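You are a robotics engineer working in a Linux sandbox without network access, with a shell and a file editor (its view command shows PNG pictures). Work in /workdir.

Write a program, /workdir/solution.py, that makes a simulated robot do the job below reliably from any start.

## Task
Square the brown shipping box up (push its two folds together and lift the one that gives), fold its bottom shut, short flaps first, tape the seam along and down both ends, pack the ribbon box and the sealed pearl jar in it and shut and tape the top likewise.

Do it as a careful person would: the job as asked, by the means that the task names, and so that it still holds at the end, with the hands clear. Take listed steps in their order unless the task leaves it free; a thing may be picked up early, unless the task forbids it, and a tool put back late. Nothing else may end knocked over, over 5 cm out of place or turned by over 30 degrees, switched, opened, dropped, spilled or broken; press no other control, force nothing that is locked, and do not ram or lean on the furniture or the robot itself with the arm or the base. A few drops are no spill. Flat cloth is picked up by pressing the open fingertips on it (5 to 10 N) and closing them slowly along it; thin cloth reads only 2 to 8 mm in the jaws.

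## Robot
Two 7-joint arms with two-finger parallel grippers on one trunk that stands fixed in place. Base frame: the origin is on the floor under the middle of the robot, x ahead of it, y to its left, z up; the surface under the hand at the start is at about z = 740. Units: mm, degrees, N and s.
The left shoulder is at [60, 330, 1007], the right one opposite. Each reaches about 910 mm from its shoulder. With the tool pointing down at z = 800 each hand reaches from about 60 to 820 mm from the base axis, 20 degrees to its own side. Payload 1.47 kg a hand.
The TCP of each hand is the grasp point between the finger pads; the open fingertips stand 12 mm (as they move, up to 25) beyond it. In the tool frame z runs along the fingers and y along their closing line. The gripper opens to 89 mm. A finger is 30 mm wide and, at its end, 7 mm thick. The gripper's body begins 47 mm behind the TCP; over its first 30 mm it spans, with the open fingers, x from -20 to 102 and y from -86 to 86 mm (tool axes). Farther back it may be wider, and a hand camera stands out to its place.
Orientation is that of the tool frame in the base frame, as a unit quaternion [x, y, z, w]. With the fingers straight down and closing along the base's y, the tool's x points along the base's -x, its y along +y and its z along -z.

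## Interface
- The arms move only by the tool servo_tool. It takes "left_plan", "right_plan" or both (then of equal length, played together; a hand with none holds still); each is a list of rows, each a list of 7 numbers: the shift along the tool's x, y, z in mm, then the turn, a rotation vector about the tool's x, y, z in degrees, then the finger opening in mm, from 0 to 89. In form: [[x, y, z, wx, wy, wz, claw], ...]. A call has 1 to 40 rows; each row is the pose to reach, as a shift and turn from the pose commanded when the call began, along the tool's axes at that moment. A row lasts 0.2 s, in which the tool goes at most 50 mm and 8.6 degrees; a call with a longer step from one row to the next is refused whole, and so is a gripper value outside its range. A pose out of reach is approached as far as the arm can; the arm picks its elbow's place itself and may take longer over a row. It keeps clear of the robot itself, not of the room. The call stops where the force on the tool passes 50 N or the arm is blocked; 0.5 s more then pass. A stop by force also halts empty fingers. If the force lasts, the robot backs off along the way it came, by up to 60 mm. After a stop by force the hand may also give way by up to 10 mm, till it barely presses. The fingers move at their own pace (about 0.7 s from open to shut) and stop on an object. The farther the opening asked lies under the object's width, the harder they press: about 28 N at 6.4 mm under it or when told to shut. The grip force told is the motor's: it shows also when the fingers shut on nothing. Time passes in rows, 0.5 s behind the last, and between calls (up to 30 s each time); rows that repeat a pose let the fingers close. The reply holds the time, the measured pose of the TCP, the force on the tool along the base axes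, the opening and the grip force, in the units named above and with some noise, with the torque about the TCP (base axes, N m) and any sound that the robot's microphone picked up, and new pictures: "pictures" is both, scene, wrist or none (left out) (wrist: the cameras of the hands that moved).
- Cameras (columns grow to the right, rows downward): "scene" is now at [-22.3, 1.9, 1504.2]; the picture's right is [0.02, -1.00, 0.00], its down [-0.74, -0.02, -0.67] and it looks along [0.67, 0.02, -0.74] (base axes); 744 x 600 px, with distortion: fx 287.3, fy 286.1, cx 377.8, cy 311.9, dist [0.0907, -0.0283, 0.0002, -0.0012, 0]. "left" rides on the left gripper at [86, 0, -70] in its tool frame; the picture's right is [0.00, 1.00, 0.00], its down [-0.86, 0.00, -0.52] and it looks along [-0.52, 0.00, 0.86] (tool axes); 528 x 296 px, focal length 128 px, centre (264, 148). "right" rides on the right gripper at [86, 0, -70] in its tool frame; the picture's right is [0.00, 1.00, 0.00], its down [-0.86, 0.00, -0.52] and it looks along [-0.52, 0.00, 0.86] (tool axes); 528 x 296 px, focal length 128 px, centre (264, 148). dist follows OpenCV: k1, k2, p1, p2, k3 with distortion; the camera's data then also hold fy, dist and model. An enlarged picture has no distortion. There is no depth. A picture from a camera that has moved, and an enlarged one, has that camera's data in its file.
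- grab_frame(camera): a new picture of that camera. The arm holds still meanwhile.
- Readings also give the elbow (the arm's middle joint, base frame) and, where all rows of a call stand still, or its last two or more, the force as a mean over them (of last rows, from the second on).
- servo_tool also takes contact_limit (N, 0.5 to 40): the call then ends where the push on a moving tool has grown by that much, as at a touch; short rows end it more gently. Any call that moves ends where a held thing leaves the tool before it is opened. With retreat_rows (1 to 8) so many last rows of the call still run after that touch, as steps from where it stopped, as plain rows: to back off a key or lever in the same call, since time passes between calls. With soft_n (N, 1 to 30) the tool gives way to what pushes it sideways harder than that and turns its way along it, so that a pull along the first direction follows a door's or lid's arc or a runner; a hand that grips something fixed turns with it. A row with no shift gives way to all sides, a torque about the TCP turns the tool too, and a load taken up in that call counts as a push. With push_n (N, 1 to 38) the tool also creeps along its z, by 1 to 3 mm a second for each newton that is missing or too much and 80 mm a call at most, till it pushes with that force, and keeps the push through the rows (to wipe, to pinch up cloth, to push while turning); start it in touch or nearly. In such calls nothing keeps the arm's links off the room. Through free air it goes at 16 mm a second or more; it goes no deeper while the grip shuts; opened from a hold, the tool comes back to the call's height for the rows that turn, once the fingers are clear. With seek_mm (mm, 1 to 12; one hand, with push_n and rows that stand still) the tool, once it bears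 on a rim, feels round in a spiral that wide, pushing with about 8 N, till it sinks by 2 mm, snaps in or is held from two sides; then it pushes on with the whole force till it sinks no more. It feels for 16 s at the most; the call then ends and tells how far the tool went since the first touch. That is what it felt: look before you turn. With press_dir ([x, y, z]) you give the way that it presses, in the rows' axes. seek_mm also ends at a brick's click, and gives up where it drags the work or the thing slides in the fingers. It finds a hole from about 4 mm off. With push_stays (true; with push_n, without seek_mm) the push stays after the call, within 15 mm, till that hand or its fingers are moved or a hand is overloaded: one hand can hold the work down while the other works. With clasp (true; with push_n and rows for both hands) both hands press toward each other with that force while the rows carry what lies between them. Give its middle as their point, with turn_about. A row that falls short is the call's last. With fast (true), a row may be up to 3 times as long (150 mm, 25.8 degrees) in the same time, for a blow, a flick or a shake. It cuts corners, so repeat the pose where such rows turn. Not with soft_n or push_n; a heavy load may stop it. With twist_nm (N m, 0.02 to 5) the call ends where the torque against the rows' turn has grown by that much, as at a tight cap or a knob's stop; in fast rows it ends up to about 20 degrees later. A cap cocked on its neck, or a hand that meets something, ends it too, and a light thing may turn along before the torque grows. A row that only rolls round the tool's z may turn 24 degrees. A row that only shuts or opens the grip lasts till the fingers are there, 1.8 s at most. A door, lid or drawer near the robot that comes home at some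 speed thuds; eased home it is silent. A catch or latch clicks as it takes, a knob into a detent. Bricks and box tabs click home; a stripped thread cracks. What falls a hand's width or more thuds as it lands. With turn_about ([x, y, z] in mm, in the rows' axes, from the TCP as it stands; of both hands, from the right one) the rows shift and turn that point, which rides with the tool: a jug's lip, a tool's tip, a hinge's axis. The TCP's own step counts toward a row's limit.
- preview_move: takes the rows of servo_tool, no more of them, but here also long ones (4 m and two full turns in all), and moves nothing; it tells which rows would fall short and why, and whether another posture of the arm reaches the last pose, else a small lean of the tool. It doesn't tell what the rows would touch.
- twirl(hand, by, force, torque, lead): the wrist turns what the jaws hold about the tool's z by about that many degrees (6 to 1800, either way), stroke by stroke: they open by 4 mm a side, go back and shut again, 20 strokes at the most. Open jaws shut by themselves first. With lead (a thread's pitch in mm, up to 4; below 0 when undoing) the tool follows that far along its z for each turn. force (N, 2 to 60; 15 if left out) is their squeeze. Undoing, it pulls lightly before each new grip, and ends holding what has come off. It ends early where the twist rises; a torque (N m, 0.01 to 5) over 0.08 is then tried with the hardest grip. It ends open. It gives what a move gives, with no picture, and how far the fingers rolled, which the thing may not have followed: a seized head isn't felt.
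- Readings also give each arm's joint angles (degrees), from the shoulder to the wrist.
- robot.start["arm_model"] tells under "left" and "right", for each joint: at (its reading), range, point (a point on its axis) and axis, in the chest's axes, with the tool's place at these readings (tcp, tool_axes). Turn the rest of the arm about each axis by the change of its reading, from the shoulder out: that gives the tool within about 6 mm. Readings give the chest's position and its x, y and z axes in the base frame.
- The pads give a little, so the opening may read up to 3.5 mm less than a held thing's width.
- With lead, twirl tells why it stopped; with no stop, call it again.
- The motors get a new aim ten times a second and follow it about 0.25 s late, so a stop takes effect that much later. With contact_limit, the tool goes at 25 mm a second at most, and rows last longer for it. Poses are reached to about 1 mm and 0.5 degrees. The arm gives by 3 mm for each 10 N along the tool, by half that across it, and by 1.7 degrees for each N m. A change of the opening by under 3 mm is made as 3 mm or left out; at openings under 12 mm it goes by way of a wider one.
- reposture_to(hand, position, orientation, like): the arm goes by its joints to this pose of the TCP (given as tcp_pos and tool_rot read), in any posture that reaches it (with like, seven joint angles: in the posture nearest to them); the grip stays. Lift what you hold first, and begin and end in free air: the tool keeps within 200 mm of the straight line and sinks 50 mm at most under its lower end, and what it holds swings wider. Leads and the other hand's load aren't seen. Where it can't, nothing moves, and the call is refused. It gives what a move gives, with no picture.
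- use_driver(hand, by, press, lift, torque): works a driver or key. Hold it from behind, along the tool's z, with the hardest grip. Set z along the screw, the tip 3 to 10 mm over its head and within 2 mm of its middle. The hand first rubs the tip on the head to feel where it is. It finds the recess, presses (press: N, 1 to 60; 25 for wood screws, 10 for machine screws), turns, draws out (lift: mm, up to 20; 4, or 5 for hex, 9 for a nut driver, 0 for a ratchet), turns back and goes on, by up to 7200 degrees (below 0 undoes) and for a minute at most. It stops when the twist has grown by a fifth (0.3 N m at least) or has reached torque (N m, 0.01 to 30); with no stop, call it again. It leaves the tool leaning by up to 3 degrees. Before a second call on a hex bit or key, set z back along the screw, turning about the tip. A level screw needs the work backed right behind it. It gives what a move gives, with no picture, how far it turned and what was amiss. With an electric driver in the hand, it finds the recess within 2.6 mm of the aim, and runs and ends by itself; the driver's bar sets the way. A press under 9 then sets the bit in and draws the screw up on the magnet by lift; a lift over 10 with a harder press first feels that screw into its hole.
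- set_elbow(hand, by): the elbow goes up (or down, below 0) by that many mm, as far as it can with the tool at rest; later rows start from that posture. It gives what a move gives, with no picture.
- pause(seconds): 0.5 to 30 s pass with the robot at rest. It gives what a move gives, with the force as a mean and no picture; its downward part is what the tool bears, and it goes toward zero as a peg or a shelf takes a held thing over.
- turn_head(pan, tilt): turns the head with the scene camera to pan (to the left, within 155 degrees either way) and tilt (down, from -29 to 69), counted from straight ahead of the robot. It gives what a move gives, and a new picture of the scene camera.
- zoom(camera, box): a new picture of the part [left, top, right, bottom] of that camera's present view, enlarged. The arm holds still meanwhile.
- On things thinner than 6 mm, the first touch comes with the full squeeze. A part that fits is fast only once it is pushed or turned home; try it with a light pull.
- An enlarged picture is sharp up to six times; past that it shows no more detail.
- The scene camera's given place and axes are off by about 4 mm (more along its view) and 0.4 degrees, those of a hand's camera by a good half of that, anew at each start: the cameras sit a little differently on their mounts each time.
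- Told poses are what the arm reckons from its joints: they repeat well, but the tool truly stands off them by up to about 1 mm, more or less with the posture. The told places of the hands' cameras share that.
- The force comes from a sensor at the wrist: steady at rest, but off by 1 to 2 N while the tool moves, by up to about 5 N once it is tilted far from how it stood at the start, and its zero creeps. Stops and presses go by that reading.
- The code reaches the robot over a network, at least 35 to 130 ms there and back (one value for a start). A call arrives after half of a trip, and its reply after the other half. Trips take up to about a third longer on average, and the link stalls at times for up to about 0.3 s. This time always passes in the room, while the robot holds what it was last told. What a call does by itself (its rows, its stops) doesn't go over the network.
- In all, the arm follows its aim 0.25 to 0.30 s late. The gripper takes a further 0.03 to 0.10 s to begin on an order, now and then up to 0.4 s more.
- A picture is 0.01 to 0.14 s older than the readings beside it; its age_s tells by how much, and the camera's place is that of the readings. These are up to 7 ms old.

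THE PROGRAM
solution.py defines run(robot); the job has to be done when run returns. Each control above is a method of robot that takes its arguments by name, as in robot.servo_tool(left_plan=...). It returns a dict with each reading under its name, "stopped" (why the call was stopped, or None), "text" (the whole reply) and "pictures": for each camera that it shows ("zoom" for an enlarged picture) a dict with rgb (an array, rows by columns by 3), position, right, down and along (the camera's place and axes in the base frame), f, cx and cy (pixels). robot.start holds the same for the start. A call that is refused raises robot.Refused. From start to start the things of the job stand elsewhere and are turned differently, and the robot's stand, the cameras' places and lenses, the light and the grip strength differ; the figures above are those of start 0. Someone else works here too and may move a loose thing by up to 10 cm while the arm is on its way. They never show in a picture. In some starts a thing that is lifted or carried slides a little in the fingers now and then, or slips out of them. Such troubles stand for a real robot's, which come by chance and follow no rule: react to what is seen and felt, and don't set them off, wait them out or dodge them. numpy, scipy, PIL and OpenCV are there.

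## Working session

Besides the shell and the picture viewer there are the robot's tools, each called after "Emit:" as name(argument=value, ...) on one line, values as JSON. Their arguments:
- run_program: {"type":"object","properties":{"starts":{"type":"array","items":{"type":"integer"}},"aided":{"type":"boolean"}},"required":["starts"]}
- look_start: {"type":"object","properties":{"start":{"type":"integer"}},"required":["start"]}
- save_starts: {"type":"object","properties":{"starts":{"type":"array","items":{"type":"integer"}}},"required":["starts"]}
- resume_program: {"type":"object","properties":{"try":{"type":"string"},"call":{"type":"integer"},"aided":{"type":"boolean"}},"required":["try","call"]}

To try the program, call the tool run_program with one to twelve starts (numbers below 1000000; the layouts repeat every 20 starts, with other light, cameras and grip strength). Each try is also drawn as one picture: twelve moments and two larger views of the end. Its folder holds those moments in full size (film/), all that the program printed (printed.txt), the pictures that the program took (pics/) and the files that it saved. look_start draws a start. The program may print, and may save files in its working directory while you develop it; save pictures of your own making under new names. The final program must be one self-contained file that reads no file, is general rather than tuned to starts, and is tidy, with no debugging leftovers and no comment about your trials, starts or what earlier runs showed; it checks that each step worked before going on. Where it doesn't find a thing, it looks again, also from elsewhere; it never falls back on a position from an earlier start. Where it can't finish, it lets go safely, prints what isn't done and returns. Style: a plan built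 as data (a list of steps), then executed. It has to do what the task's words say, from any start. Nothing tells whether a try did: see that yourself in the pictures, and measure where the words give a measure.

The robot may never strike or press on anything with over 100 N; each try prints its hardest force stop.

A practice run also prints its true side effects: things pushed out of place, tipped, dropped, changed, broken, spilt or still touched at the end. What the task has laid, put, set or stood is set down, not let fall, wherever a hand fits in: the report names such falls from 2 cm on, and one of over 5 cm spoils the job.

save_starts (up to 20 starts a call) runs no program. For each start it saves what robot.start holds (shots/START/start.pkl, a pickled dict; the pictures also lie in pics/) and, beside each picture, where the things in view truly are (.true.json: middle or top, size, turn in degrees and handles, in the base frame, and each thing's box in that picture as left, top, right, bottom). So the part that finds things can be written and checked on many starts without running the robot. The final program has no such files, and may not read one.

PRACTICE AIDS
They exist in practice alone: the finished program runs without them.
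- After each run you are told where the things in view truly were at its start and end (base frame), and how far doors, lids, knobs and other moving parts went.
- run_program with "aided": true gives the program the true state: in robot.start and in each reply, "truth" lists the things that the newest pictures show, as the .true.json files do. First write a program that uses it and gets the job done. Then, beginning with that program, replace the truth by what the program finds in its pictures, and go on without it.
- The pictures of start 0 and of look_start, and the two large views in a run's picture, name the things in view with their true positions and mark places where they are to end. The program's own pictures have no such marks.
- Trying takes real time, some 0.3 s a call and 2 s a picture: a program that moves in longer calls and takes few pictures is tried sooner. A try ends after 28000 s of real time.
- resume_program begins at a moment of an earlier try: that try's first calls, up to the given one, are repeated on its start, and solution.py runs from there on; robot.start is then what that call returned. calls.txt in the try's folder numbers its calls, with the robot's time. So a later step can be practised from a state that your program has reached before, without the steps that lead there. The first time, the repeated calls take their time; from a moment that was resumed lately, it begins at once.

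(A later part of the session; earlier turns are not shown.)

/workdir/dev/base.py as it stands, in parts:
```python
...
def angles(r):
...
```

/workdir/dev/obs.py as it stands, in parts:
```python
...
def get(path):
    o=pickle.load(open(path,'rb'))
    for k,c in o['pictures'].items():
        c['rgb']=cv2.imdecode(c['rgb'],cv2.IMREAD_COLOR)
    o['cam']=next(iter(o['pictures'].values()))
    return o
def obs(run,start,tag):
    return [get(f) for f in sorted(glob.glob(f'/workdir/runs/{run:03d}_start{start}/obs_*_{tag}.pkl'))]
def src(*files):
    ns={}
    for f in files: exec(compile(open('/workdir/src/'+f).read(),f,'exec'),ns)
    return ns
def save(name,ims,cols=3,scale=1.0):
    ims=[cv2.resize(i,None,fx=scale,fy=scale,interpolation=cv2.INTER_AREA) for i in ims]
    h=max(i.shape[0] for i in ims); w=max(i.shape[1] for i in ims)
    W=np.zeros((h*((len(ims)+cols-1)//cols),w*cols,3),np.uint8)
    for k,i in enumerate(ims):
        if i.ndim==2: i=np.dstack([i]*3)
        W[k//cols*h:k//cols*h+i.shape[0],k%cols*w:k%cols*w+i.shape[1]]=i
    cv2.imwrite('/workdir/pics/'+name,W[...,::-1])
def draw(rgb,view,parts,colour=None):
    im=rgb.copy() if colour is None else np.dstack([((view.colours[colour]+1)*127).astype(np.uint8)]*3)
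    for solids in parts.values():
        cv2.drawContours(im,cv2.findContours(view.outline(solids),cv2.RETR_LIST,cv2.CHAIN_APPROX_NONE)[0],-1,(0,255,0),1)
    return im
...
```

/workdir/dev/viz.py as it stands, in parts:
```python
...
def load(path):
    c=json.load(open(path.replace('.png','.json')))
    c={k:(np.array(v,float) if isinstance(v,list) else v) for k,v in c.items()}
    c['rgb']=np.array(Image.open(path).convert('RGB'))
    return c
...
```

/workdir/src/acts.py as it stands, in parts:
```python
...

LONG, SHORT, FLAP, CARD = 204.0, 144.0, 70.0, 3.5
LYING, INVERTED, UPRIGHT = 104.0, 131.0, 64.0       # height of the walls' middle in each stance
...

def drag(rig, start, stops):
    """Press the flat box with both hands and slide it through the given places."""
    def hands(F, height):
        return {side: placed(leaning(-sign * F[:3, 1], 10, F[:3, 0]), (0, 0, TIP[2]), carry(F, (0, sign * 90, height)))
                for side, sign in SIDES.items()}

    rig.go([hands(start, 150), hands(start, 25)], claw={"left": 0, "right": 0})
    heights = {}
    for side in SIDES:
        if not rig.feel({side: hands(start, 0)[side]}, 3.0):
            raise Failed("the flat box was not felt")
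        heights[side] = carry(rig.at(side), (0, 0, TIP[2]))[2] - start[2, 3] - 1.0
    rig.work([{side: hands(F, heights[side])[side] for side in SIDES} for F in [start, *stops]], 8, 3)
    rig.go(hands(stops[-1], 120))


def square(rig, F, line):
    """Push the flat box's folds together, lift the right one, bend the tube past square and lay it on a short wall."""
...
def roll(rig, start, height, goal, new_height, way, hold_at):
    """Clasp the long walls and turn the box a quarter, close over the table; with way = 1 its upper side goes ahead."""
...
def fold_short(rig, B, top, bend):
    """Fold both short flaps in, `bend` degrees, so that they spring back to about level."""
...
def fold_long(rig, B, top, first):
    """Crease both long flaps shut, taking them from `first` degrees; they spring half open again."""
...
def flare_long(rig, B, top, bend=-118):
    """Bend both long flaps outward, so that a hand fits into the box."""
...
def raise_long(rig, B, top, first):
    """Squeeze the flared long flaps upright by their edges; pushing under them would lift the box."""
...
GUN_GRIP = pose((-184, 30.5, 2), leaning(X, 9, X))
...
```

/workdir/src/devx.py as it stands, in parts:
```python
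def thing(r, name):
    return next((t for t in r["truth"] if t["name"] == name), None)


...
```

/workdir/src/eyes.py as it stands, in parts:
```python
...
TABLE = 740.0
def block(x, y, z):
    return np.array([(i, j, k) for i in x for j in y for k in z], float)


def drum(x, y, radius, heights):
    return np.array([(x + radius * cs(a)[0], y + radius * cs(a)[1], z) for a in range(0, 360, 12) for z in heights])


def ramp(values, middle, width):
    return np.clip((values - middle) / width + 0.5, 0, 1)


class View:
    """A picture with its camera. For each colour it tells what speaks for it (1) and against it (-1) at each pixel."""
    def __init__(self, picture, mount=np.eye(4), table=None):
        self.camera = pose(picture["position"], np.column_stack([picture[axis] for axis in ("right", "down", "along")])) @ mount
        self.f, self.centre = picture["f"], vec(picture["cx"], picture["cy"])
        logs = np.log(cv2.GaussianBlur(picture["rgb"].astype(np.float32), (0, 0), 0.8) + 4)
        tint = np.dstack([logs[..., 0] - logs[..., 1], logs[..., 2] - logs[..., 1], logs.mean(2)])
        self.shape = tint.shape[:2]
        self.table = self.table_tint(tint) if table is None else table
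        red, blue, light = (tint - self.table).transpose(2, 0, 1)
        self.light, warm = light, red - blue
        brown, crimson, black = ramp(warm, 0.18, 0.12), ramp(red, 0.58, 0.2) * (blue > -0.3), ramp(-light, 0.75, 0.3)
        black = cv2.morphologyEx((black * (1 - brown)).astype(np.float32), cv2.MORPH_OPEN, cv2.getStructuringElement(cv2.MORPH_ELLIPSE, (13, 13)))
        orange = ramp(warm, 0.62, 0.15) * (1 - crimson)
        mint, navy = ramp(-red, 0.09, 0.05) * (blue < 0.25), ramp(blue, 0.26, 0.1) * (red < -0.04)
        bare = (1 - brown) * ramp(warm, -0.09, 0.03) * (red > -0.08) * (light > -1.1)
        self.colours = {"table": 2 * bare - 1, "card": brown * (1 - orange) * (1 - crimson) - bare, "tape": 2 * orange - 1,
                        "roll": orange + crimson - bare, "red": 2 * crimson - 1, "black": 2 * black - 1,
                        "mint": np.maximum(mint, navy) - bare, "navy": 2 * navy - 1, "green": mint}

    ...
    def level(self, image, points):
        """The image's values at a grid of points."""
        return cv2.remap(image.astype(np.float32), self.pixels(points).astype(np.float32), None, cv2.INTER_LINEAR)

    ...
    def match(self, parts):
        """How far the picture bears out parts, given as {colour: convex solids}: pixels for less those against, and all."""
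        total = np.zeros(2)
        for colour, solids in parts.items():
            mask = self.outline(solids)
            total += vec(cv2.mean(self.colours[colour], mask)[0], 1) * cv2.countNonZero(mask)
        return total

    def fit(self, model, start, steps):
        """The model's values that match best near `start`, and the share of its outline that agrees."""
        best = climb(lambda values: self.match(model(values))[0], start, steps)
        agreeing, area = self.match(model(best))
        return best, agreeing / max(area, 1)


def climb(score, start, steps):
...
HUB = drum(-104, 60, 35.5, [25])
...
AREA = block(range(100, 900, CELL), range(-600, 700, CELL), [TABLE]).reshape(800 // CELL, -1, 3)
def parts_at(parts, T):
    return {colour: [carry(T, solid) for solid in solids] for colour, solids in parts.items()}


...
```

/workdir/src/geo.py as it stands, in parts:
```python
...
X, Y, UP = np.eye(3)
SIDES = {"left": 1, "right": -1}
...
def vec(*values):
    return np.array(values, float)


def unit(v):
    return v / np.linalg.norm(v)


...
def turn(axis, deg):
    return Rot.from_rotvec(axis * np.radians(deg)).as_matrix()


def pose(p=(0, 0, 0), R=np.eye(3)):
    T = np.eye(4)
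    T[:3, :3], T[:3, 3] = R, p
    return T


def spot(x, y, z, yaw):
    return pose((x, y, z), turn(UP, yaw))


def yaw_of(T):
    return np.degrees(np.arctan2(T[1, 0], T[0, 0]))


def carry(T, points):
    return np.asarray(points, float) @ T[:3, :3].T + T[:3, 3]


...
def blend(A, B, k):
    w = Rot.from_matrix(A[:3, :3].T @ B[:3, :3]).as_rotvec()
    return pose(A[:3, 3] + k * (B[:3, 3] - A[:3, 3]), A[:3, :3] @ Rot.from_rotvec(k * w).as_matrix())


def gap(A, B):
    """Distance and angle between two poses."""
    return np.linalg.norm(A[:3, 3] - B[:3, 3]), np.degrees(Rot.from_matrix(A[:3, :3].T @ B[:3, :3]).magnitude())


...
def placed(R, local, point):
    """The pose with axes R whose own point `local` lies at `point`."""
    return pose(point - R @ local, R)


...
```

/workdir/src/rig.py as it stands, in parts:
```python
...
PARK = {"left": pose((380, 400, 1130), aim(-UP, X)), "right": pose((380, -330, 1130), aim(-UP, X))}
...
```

View /workdir/pics/m1.png

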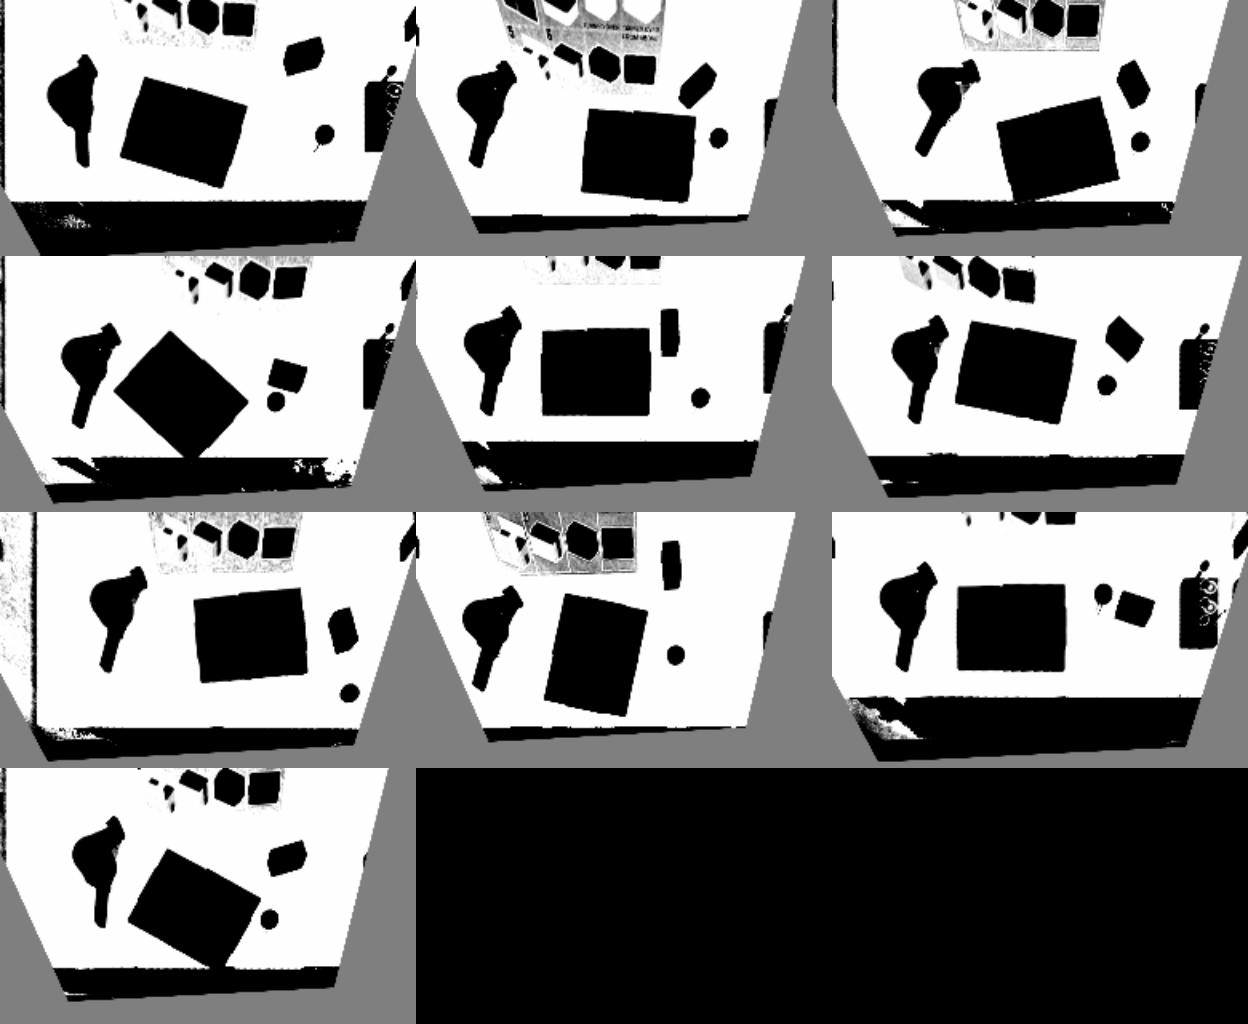

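```bash
cd /workdir/dev && cat > ghost.py <<'EOF'
from obs import *
ns=src('geo.py','rig.py','acts.py','eyes.py','devx.py'); globals().update(ns)
ns['print']=lambda *a:None; ns['show']=lambda *a:None; ns['zoom']=lambda *a:None; ns['held']=lambda *a:None
def fill(x,y,z,d=8): return block(*[np.linspace(a,b,max(2,int(abs(b-a)/d)+1)) for a,b in (x,y,z)])
def hand(w):
    k=52+23*min(w,60)/50
    return np.vstack([fill((-15,15),(-13-w/2,13+w/2),(-15,16)),fill((-15,15),(-6-w/2,6+w/2),(16,24)),fill((-18,18),(-30-w/2,30+w/2),(-25,-12)),fill((-20,20),(-k,k),(-47,-30)),fill((-33,33),(-52,52),(-140,-47)),
       fill((30,108),(-21,21),(-100,-70)),fill((-57,-30),(-25,25),(-125,-85))]+[drum(0,0,48,range(-260,-130,10))])
class Ghost(Rig):
    def __init__(s):
        s.aimed=dict(PARK); s.claw={'left':0,'right':0}; s.pts=[]; s.k=0; s.heard=''; s.reply={'right_grasp_force':0}
    def at(s,side): return s.aimed[side]
    def width(s,side): return s.claw[side]
    def force(s,side): s.k+=1; return vec(0,SIDES[side]*s.k*3,s.k*6)
    def play(s,way,mm,deg,hold,claw=None,**o):
        way=[way] if isinstance(way,dict) else way; s.claw.update(claw or {})
        for w in way:
            for side,T in w.items():
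                if o: T=blend(s.aimed[side],T,.6)
                for k in np.linspace(0,1,2+int(gap(s.aimed[side],T)[0]/10)): s.pts.append(carry(blend(s.aimed[side],T,k),hand(s.claw[side])))
                s.aimed[side]=T
        return 'touch' if o else None
def foot(tag,g,B,hs=(52,66)):
    P=carry(np.linalg.inv(B),np.vstack(g.pts)); print('==',tag)
    for h in hs:
        Q=P[P[:,2]<h]; out=[]
        for y in range(-440,440,40):
            q=Q[(Q[:,1]>=y)&(Q[:,1]<y+40)]
            if len(q): out.append(f'{y}:{q[:,0].min():.0f}..{q[:,0].max():.0f}')
        if len(Q): print('  h<',h,f'y {Q[:,1].min():.0f}..{Q[:,1].max():.0f} |',' '.join(out))
    print('  ahead (x - z*tan30):',round((P[:,0]-np.minimum(P[:,2],265)*.577)[P[:,2]<280].max()),' min z',round(P[:,2].min()))
if __name__=='__main__':
    B=spot(400,60,740,0)
    for tag,f in dict(square=lambda g:square(g,B,0),roll0=lambda g:roll(g,B,LYING,B,INVERTED,1,vec(0,0,0)),roll1=lambda g:roll(g,B,INVERTED,B,LYING,-1,vec(0,0,20)),roll2=lambda g:roll(g,B,LYING,B,UPRIGHT,-1,vec(35,0,30)),
        short=lambda g:fold_short(g,B,128,171),short_inv=lambda g:fold_short(g,B,195,171),long=lambda g:fold_long(g,B,128,-25),flare=lambda g:flare_long(g,B,128),raise_=lambda g:raise_long(g,B,128,-62),drag=lambda g:drag(g,B,[B])).items():
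        g=Ghost(); f(g); foot(tag,g,B)
EOF
python3 ghost.py
```

```text
== square
  h< 52 y -309..257 | -320:-33..33 -280:-33..33 -240:-33..33 -200:-20..20 -160:-15..15 120:-18..18 160:-20..20 200:-20..20 240:-20..20
  h< 66 y -328..262 | -360:-33..33 -320:-33..33 -280:-33..33 -240:-33..33 -200:-20..20 -160:-15..15 120:-20..20 160:-33..33 200:-33..33 240:-33..33
  ahead (x - z*tan30): 69  min z -4
== roll0
  ahead (x - z*tan30): 69  min z 68
== roll1
  ahead (x - z*tan30): 56  min z 67
== roll2
  h< 66 y -203..203 | -240:-46..-46 -200:-46..-28 -160:-28..-28 120:-28..-28 160:-46..-28 200:-46..-46
  ahead (x - z*tan30): 101  min z 62
== short
  ahead (x - z*tan30): 135  min z 82
== short_inv
  ahead (x - z*tan30): 65  min z 149
== long
  ahead (x - z*tan30): 1  min z 124
== flare
  ahead (x - z*tan30): -5  min z 106
== raise_
  ahead (x - z*tan30): -13  min z 131
== drag
  h< 52 y -126..126 | -160:-18..18 -120:-18..18 -80:-18..18 40:-18..18 80:-18..18 120:-18..18
  h< 66 y -152..152 | -160:-20..20 -120:-20..20 -80:-18..18 40:-18..18 80:-20..20 120:-20..20
  ahead (x - z*tan30): 51  min z 8
```

```bash
cd /workdir/dev && cat > v10.py <<'EOF'
from obs import *
ns=src('geo.py','rig.py','acts.py','eyes.py','devx.py'); globals().update(ns)
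def truegrip(o):
    t=thing(o,"red tape gun"); c,h=carry(np.linalg.inv(o['left']),[t["centre"],t["handles"][0]])
    y=GUN_GRIP[1,:3]; x=unit((c-h)-y*((c-h)@y)); R=np.column_stack([x,y,np.cross(x,y)])
    return placed(R,vec(-188.35,39.2,0),(c+h)/2)
ims=[]
for run in (33,35,38,39):
    fs=sorted(glob.glob(f'../runs/{run:03d}_start0/obs_*gun*'))
    if not fs: continue
    table=View(get(fs[0])['cam']).table; ref=None
    for f in fs[1:]:
        o=get(f); v=View(o['cam'],table=table)
        if thing(o,'red tape gun') is None: continue
        T=truegrip(o)
        if ref is None: T0=T
        def gun(p): return T0@pose((-184,0,0))@pose((p[0],0,p[1]),turn(Y,p[2]))@pose((184,0,0))
        if ref is None:
            ref,q=v.fit(lambda p:{'red':[carry(o['left']@pose(p)@T0,HUB)]},(0,0,0),(2,2,2)); print(run,'ref',np.round(ref,1),round(q,2))
        model=lambda p:{'red':[carry(o['left']@pose(ref+p[3]*Y)@gun(p),HUB)]}
        p=climb(lambda p:v.match(model(p))[0],(0,0,0,0),(2,2,2,2))
        p2=climb(lambda p:v.match(model(p))[0]-15*p[1]**2,(0,0,0,0),(2,2,2,2))
        d=np.linalg.inv(T0)@T
        print('  ',f[-14:-4],'true roller',np.round(d[:3,3],1),round(Rot.from_matrix(d[:3,:3]).as_rotvec(degrees=True)[1],1),'| fit',np.round((np.linalg.inv(T0)@gun(p))[:3,3],1),np.round(p,1),'| prior',np.round((np.linalg.inv(T0)@gun(p2))[:3,3],1),np.round(p2,1))
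        if run==35: ims.append(draw(o['cam']['rgb'],v,model(p)))
save('m1.png',ims[:6],3,.8)
EOF
python3 v10.py
```

```text
33 ref [-3.1  3.  -3.5] 0.93
   2_gun_grip true roller [0. 0. 0.] -0.0 | fit [ 0.   0.  -0.4] [0.  0.4 0.2 0. ] | prior [ 0.   0.  -0.4] [0.  0.4 0.3 0. ]
   gun_raised true roller [-1.2  0.1  4.3] -1.3 | fit [-1.3  0.   0.1] [-1.3  1.1  0.3 -0.4] | prior [-1.3  0.  -0.1] [-1.3  1.2  0.4 -0.4]
   gun_raised true roller [-1.9  0.1  2.2] -0.7 | fit [-1.1  0.  -0.8] [-1.   2.   0.9 -0.8] | prior [-1.2  0.  -0.3] [-1.2  1.6  0.6 -0.9]
35 ref [-3.   2.7 -3.3] 0.94
   2_gun_grip true roller [ 0.  0. -0.] 0.0 | fit [-0.1  0.  -0.4] [-0.1  0.5  0.3  0. ] | prior [-0.   0.  -0.4] [-0.   0.3  0.2 -0. ]
   gun_raised true roller [-0.9  0.1  3.7] -1.1 | fit [-1.   0.   0.2] [-1.   1.9  0.5 -0.7] | prior [-0.9  0.   0.5] [-0.9  1.7  0.4 -0.7]
   gun_raised true roller [-1.8  0.2  2.7] -0.9 | fit [-2.   0.  -0.2] [-2.   1.5  0.5 -0.3] | prior [-2.1  0.   1. ] [-2.1  0.5 -0.1 -0.3]
   gun_beside true roller [-1.1  1.   0.8] -0.7 | fit [-1.5  0.   0.7] [-1.5  1.2  0.2  0.2] | prior [-1.5  0.   0.8] [-1.5  1.3  0.2  0.3]
   _gun_ready true roller [-1.3  0.8  1.7] -0.9 | fit [-1.   0.   0.7] [-1.   0.9  0.1  0.8] | prior [-1.   0.   0.8] [-1.   0.8  0.   0.8]
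   7_gun_wall true roller [-1.6  0.8  0.6] -0.7 | fit [-1.5  0.   0.8] [-1.5  1.4  0.2  0.3] | prior [-1.5  0.   1. ] [-1.5  1.2  0.1  0.3]
38 ref [-2.8  2.6 -4.1] 0.95
   2_gun_grip true roller [ 0.  0. -0.] 0.0 | fit [ 0.   0.  -0.3] [0.  0.2 0.2 0. ] | prior [ 0.1  0.  -0.6] [ 0.1  0.3  0.3 -0. ]
   gun_raised true roller [-0.   0.4 -6.4] 2.1 | fit [-0.5  0.  -6.9] [-0.4 -0.   2.1 -0.6] | prior [-0.5  0.  -6.8] [-0.4  0.   2.1 -0.7]
   gun_raised true roller [-0.3  0.5 -9. ] 3.0 | fit [-0.6  0.  -9.8] [-0.3 -0.3  3.  -0.7] | prior [ -0.6   0.  -10.3] [-0.3 -0.   3.2 -0.8]
   gun_beside true roller [ -0.3   0.4 -10.9] 3.2 | fit [-0.3  0.  -8.4] [-0.2 -0.6  2.4  0.2] | prior [-0.5  0.  -8.9] [-0.4 -0.4  2.6  0.1]
   _gun_ready true roller [ -0.1   1.1 -11.3] 3.5 | fit [ 0.1  0.  -7.7] [ 0.3 -0.7  2.2  0.2] | prior [-0.1  0.  -7.8] [ 0.  -0.8  2.2 -0. ]
   07_gun_top true roller [7.7 0.1 7.8] -2.2 | fit [ 8.6  0.  29.1] [ 13.2 -11.6 -12.8  25.9] | prior [ 9.6  0.  13.6] [10.1  0.5 -4.1 26.1]
   _gun_taped true roller [10.   1.1 -5.5] 1.6 | fit [11.5  0.   2.5] [11.6 -4.7 -2.2  0.9] | prior [10.5  0.  -3.7] [10.5  0.8  1.4  1.3]
   9_gun_laid true roller [ 9.5  0.5 -6.2] 3.1 | fit [ 9.6  0.  -4.4] [ 9.6  0.3  1.5 -0.6] | prior [ 9.7  0.  -4.8] [ 9.7  0.8  1.7 -0.5]
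39 ref [-3.1  2.6 -3.8] 0.94
   2_gun_grip true roller [0. 0. 0.] -0.0 | fit [-0.   0.  -0.1] [-0.   0.2  0.1  0. ] | prior [ 0.  0. -0.] [ 0.  0.  0. -0.]
   gun_raised true roller [-1.3  0.4  1.6] -0.5 | fit [-1.6  0.  -1. ] [-1.6  1.6  0.8 -0.4] | prior [-1.6  0.  -0.7] [-1.5  1.2  0.6 -0.4]
   gun_raised true roller [-1.4  0.6  1. ] -0.5 | fit [-1.5  0.  -1.6] [-1.5  1.8  1.1 -0.4] | prior [-1.5  0.  -1.3] [-1.5  1.4  0.8 -0.5]
   gun_beside true roller [-1.6  0.9  1.5] -0.9 | fit [-1.5  0.  -0.5] [-1.5  1.3  0.6  0.4] | prior [-1.4  0.  -0.2] [-1.4  1.   0.4  0.3]
   _gun_ready true roller [-1.5  0.5  1.5] -0.8 | fit [-1.4  0.   0.2] [-1.4  1.4  0.3  0.5] | prior [-1.3  0.   1.2] [-1.3  0.6 -0.2  0.5]
   07_gun_top true roller [-2.4  1.4  3.1] -1.5 | fit [-1.8  0.   0.2] [-1.7  2.6  0.7 -1.1] | prior [-1.8  0.   2.7] [-1.8  0.7 -0.6 -1. ]
   _gun_taped true roller [-3.3  1.  10.1] -3.8 | fit [-2.3  0.   7.1] [-2.2  2.3 -1.5  1.5] | prior [-2.3  0.   9.2] [-2.2  0.9 -2.6  1.6]
   9_gun_laid true roller [-1.7  0.   9.1] -2.9 | fit [-1.2  0.   4.4] [-1.2  2.7 -0.5  0.4] | prior [-1.3  0.   5.7] [-1.3  1.6 -1.3  0.4]
```

```bash
cd /workdir && python3 - <<'EOF'
s=open('/workdir/src/eyes.py').read()
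s=s.replace('''self.colours = {"table": 2 * bare - 1, "card"''','''self.colours = {"table": bare * ramp(warm, -0.04, 0.02), "card"''')
s+='''

# ---------------------------------------------------------------- the standing box

LONG, SHORT, FLAP, CARD = 204.0, 144.0, 70.0, 3.5
LYING, INVERTED, UPRIGHT = 104.0, 131.0, 64.0       # height of the walls' middle in each stance
RIM = 64.0                                          # from the walls' middle to the shut flaps' face


def box_solids(stance, sealed, skew, flaps):
    """The box in its frame; flaps are the near, far, left and right upper ones' angles."""
    half, slant = vec(LONG + CARD, SHORT + CARD) / 2, np.tan(np.radians(skew))
    if stance == LYING:
        tube = block((-RIM if sealed else -INVERTED, INVERTED), (-half[1], half[1]), (0, LONG + CARD))
        return [tube + np.outer(tube[:, 2] - LYING, slant * Y)]
    top = stance + RIM
    solids = [block((-half[0], half[0]), (-half[1], half[1]), (0, top - 4))]
    for outward, angle in zip((-X, X, Y, -Y), flaps):
        hinge, width, drop = (LONG / 2, SHORT - 8, 6) if outward[0] else (SHORT / 2, LONG - 4, 2)
        axes = np.column_stack([outward, np.cross(UP, outward), UP]) @ turn(Y, -angle)
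        solids.append(carry(pose(hinge * outward + (top - drop) * UP, axes),
                            block((-CARD / 2, CARD / 2), (-width / 2, width / 2), (0, FLAP - 3 + drop))))
    return [solid + np.outer(solid[:, 1], slant * X) for solid in solids]


def find_box(view, guess, stance, sealed, flaps, foot):
    """The box's frame, skew and flap angles, or None. What shows before the leaflet is left out."""
    view.colours["card"] *= 1 - view.outline([block((foot - 10, 3000), (-1500, 1500), [TABLE])])

    def model(values):
        return parts_at({"card": box_solids(stance, sealed, values[3], values[4:])}, spot(*values[:2], TABLE, values[2]))

    def rough(values):
        return model([*values, 0, *flaps])

    starts = [(*(guess[:2, 3] + shift[:2]), yaw_of(guess)) for shift in block(*[range(-120, 121, 30)] * 2, [0])]
    values, _ = view.fit(rough, max(starts, key=lambda values: view.match(rough(values))[0]), (15, 15, 8))
    usual = vec(0, *flaps)
    values = climb(lambda v: view.match(model(v))[0] - 2 * np.abs(v[3:] - usual).sum(), [*values, *usual], (5, 5, 3, 4, 15, 15, 15, 15))
    outline = view.outline(model(values)["card"])
    rim = cv2.dilate(outline, np.ones((15, 15), np.uint8)) - outline
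    inside, outside = view.colours["card"][outline > 0], view.colours["card"][rim > 0]
    if (inside > 0.5).mean() < 0.3 or (inside < -0.5).mean() > 0.06 or (outside > 0.5).mean() > 0.25:
        return None
    return spot(*values[:2], TABLE, values[2]), values[3], values[4:]


def chart(view):
    """The x of the table's near edge, and the cells of AREA in which the bare table shows."""
    light = view.level(view.light, AREA)
    profile = np.median(light[:, np.abs(AREA[0, :, 1] - 50) < 350], axis=1)
    edge = AREA[np.argmax((profile[4:] - profile[:-4])[:50]) + 3, 0, 0]
    lines = cv2.morphologyEx(view.light.astype(np.float32), cv2.MORPH_BLACKHAT, np.ones((7, 7), np.uint8))
    return edge, view.level(view.colours["table"] * (lines < 0.1), AREA) > 0.6
'''
open('/workdir/src/eyes.py','w').write(s)
s=open('/workdir/src/acts.py').read()
a=s.index('LONG, SHORT, FLAP, CARD ='); b=s.index('def drag')
s=s[:a]+'\n'+s[b:]
open('/workdir/src/acts.py','w').write(s)
EOF
cd dev; sed -i "s/src('geo.py','rig.py','acts.py','eyes.py','devx.py')/src('geo.py','rig.py','eyes.py','acts.py','devx.py')/" v*.py ghost.py
cat > v9.py <<'EOF'
from obs import *
ns=src('geo.py','rig.py','eyes.py','acts.py','devx.py'); globals().update(ns)
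M=pickle.load(open('mounts.pkl','rb')); ims=[]
for s in range(10):
    w=obs(41,s,'wide')[0]; v=View(w['cam'],*M[s])
    e,m=chart(v); im=np.dstack([(m*255).astype(np.uint8)]*3); im[int(e-100)//5]=(255,0,0); print(e,end=' ')
    ims.append(cv2.resize(im[::-1,::-1],None,fx=1.6,fy=1.6,interpolation=cv2.INTER_NEAREST))
save('m1.png',ims,3)
EOF
python3 v9.py
cat > v11.py <<'EOF'
from obs import *
import time
from viz import load
ns=src('geo.py','rig.py','eyes.py','acts.py','devx.py'); globals().update(ns)
M=pickle.load(open('mounts.pkl','rb')); ims=[]
for f,st,se,fl in (('022_start0/pics/079',INVERTED,0,(0,0,0,0)),('024_start0/pics/087',INVERTED,0,(90,90,50,50)),('036_start0/pics/197',INVERTED,0,(90,90,90,90)),('038_start0/pics/218',LYING,1,(0,0,0,0)),('038_start0/pics/234',UPRIGHT,1,(0,0,0,0)),('038_start0/pics/242',UPRIGHT,1,(0,0,-55,-55)),('040_start0/pics/287',UPRIGHT,1,(0,0,-55,-55)),('040_start0/pics/307',UPRIGHT,1,(90,90,-55,-55))):
    c=load(f'../runs/{f}_zoom.png'); v=View(c,*M[0]); t=time.time()
    r=find_box(v,spot(380,0,740,0),st,se,fl,720)
    if r is None: print(f,None); ims.append(draw(c['rgb'],v,{},'card')); continue
    print(f,np.round(r[0][:2,3],1),round(yaw_of(r[0]),1),round(r[1],1),np.round(r[2]),round(time.time()-t,1))
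    ims.append(draw(c['rgb'],v,parts_at({'card':box_solids(st,se,r[1],r[2])},r[0])))
save('m2.png',ims,4,.45)
EOF
python3 v11.py; grep -h "^\[" ../runs/038_start0/printed.txt ../runs/040_start0/printed.txt | tail -22
```

```text
280.0 230.0 280.0 280.0 330.0 280.0 230.0 230.0 330.0 280.0 022_start0/pics/079 [435.5  88.9] -3.3 9.2 [ 6.  0. -1. 13.] 0.4
024_start0/pics/087 [449.8  84.6] -1.1 0.6 [91. 92. 54. 52.] 0.3
036_start0/pics/197 [446.2  84. ] -1.2 4.1 [90. 90. 90. 90.] 0.3
038_start0/pics/218 [398.6  58.4] -0.7 2.2 [0. 0. 0. 0.] 0.2
038_start0/pics/234 [400.9  58.8] -2.5 -2.2 [-1.  7.  2. 11.] 0.4
038_start0/pics/242 [401.2  54.5] -2.4 -2.0 [  6.   7. -51. -47.] 0.4
040_start0/pics/287 None
040_start0/pics/307 [397.3  59.8] -1.2 -0.4 [ 95.  93. -57. -61.] 0.4
[] rbf=99 bbf=90 fbf=90 btf=-58 lbf=93 lw=87 ftf=-57 ([399, 58, 802], -1.4)
[] bbf=90 rbf=90 fbf=90 lbf=92 btf=-58 lw=87 ftf=-57 ([400, 59, 802], -1.7)
[('ribbon', [440.0, 56.0, 772.0], 89.0, 0), ('sealed', [437.0, -292.0, 771.0], 25.0, 0), ('ribbon', [440.0, 56.0, 772.0], 89.0, 0), ('sealed', [437.0, -292.0, 771.0], 25.0, 0)]
[ribbon] ftf=-57 btf=-58 ([400, 60, 859], -1.4)
[ 0.7 -0.7 -0.5]
[] btf=-58 ftf=-57 lw=87 lbf=92 bbf=90 fbf=90 rbf=90 ([400, 59, 802], -1.7)
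[] lw=87 btf=-58 ftf=-57 lbf=92 bbf=90 fbf=90 rbf=90 ([400, 59, 802], -1.7)
[] lw=87 bbf=90 lbf=92 fbf=90 btf=-58 rbf=90 ftf=-57 ([400, 59, 802], -1.7)
[] bbf=90 lw=87 lbf=90 fbf=90 rbf=90 btf=-58 ftf=-57 ([400, 59, 802], -1.7)
[('ribbon', [440.0, 56.0, 771.0], 89.0, 0), ('sealed', [385.0, 55.0, 777.0], 69.0, 6), ('ribbon', [440.0, 56.0, 771.0], 89.0, 0), ('sealed', [385.0, 55.0, 777.0], 69.0, 6)]
[jar] ftf=-57 btf=-58 ([400, 60, 859], -1.4)
[short] ftf=-57 btf=-58 ltf=82 rtf=84 ([399, 60, 859], -1.4)
[('ribbon', [439.0, 56.0, 771.0], 89.0, 0), ('sealed', [384.0, 55.0, 777.0], 70.0, 6), ('ribbon', [439.0, 56.0, 771.0], 89.0, 0), ('sealed', [384.0, 55.0, 777.0], 70.0, 6)]
[] btf=-58 ftf=-57 rtf=84 ltf=82 bbf=90 fbf=90 lw=87 rbf=90 lbf=90 ([399, 60, 802], -1.4)
[] btf=-42 ftf=-42 rtf=84 ltf=82 bbf=90 fbf=90 lw=87 rbf=90 lbf=90 ([398, 59, 802], -1.1)
[] btf=-26 ftf=-26 rtf=84 ltf=81 lw=87 bbf=90 fbf=90 rbf=90 lbf=90 ([398, 60, 803], -1.1)
[] btf=-8 ftf=-6 rtf=84 ltf=81 lw=87 bbf=90 fbf=90 rbf=90 lbf=90 ([398, 60, 802], -1.1)
[] btf=13 ftf=9 ltf=82 rtf=84 lw=88 bbf=90 fbf=90 lbf=90 rbf=90 ([397, 58, 804], 0.0)
[] ftf=22 btf=32 ltf=83 rtf=86 lw=89 bbf=90 fbf=90 lbf=90 rbf=90 ([398, 56, 803], 0.3)
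[] ftf=44 btf=54 rtf=88 ltf=87 lw=89 bbf=90 fbf=90 rbf=90 lbf=90 ([398, 53, 802], -0.6)
[raised] ftf=7 btf=7 ltf=82 rtf=84 ([398, 53, 859], -0.6)
[long] ftf=33 btf=34 ltf=85 rtf=85 ([398, 52, 859], -0.3)
```

View /workdir/pics/m1.png

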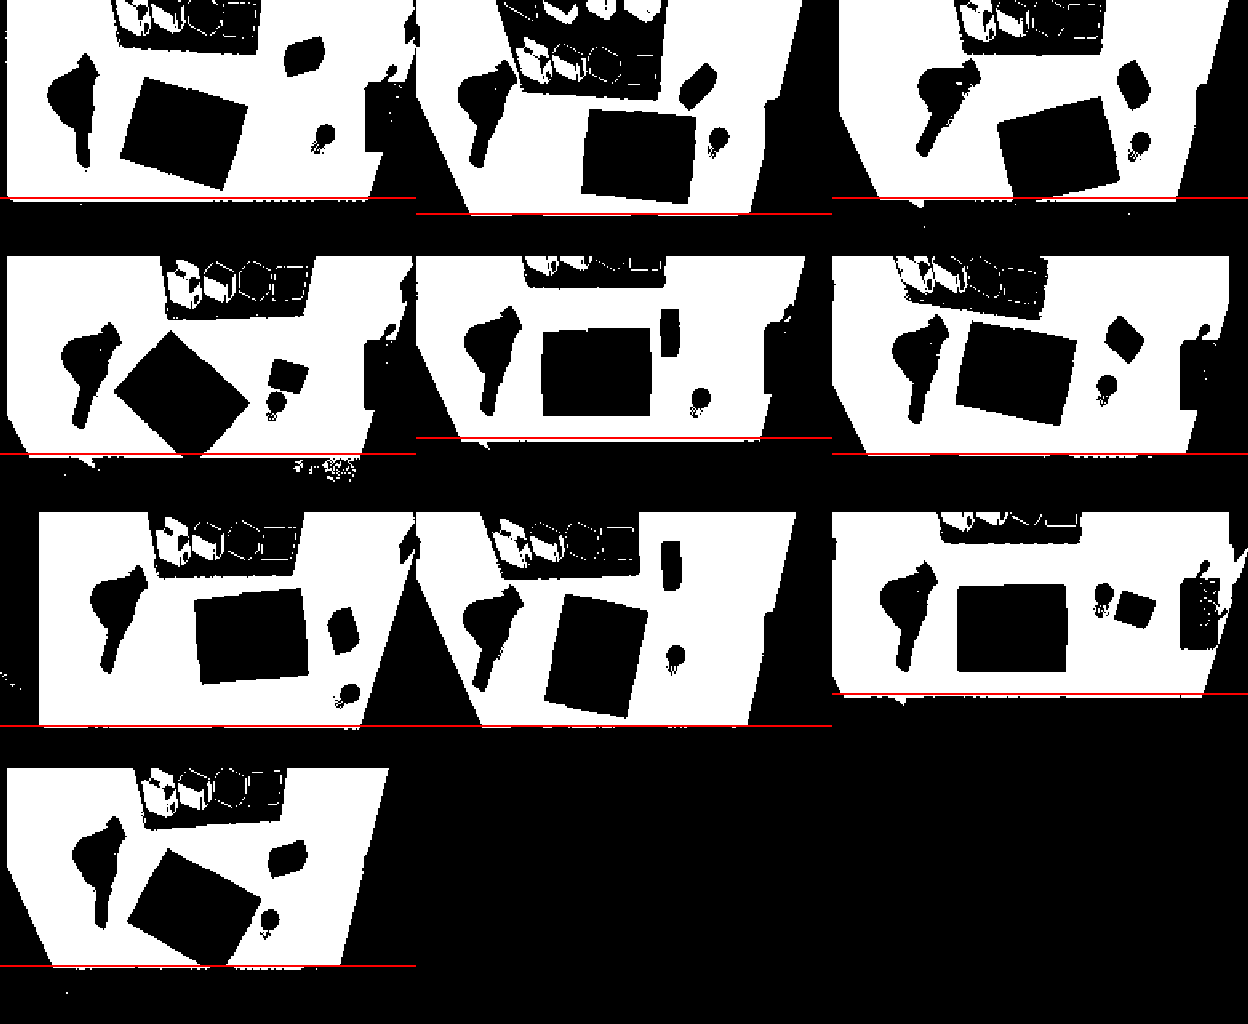

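View /workdir/pics/m2.png

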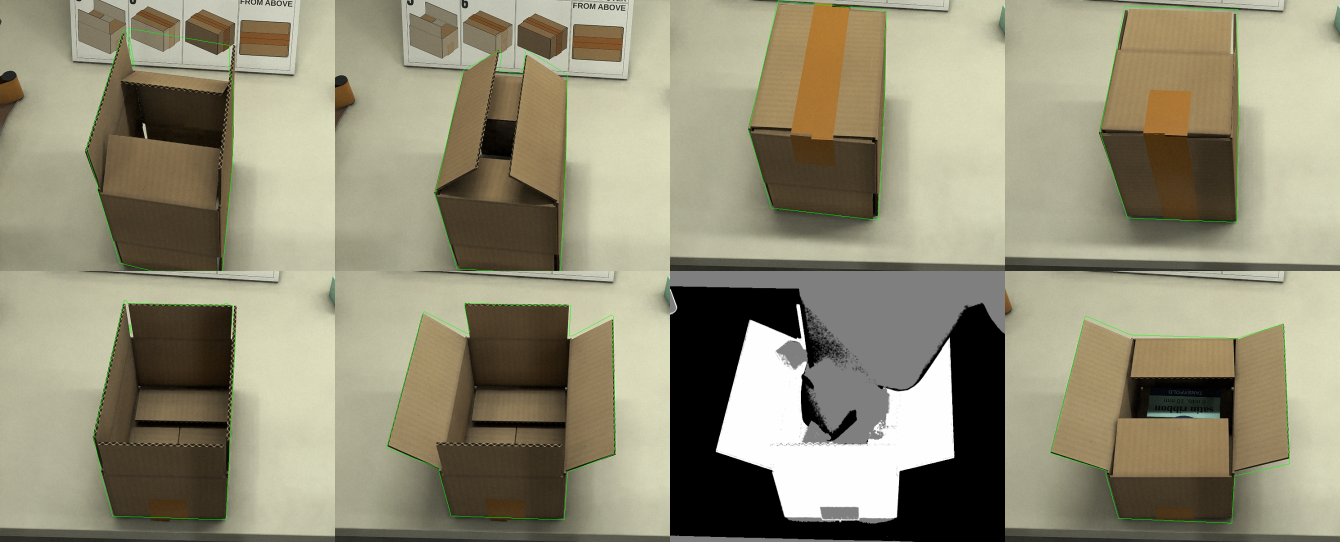

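```bash
cd /workdir/dev && cat > v12.py <<'EOF'
from obs import *
import time
from viz import load
ns=src('geo.py','rig.py','eyes.py','acts.py','devx.py'); globals().update(ns)
M=pickle.load(open('mounts.pkl','rb')); ims=[]
def solids(stance,skew,flaps,d):
    top=stance+RIM; slant=np.tan(np.radians(skew))
    S=[block((-d[0],d[0]),(-d[1],d[1]),(0,top-d[6]))]
    for outward,angle in zip((-X,X,Y,-Y),flaps):
        hinge,width,drop,L=(102,d[2],6,d[3]) if outward[0] else (72,d[4],2,d[5])
        axes=np.column_stack([outward,np.cross(UP,outward),UP])@turn(Y,-angle)
        S.append(carry(pose(hinge*outward+(top-drop)*UP,axes),block((-1.75,1.75),(-width/2,width/2),(0,L))))
    return [s+np.outer(s[:,1],slant*X) for s in S]
for f,st,p0 in (('038_start0/pics/234',UPRIGHT,(400,60,-1.4,0,0,0,0,0)),('038_start0/pics/242',UPRIGHT,(400,60,-1.4,0,0,0,-50,-50)),('040_start0/pics/307',UPRIGHT,(399,60,-1.4,0,83,83,-57,-57)),('036_start0/pics/197',INVERTED,(446,84,-1.2,0,90,90,90,90))):
    c=load(f'../runs/{f}_zoom.png'); v=View(c,*M[0])
    d0=vec(103.75,73.75,136,73,200,69,4)
    def model(q): return parts_at({'card':solids(st,q[3],[*p0[4:6],*q[4:6]],q[6:])},spot(*q[:2],740,q[2]))
    q=vec(*p0[:4],*p0[6:],*d0)
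    for k in range(5): q=climb(lambda q:v.match(model(q))[0]-3*np.abs(q[6:]-d0).sum(),q,(2,2,1,2,5,5,2,2,4,4,4,4,2))
    print(f,np.round(q,1).tolist())
    ims.append(draw(c['rgb'],v,model(q)))
save('m2.png',ims,2,.9)
EOF
python3 v12.py
```

```text
038_start0/pics/234 [401.3, 58.3, -2.4, -2.2, 1.4, 38.3, 103.2, 72.7, 143.4, 62.8, 196.3, 70.8, 3.0]
038_start0/pics/242 [397.9, 55.8, -2.2, -1.8, -48.5, -49.4, 103.4, 72.8, 132.9, 66.5, 192.0, 68.8, 10.8]
040_start0/pics/307 [395.5, 59.0, -1.2, -1.8, -56.1, -56.8, 101.6, 72.2, 145.3, 85.8, 191.6, 70.1, 7.9]
036_start0/pics/197 [444.1, 83.9, -1.9, 3.4, 92.7, 98.3, 102.1, 72.5, 136.9, 73.0, 197.9, 69.0, 5.0]
```

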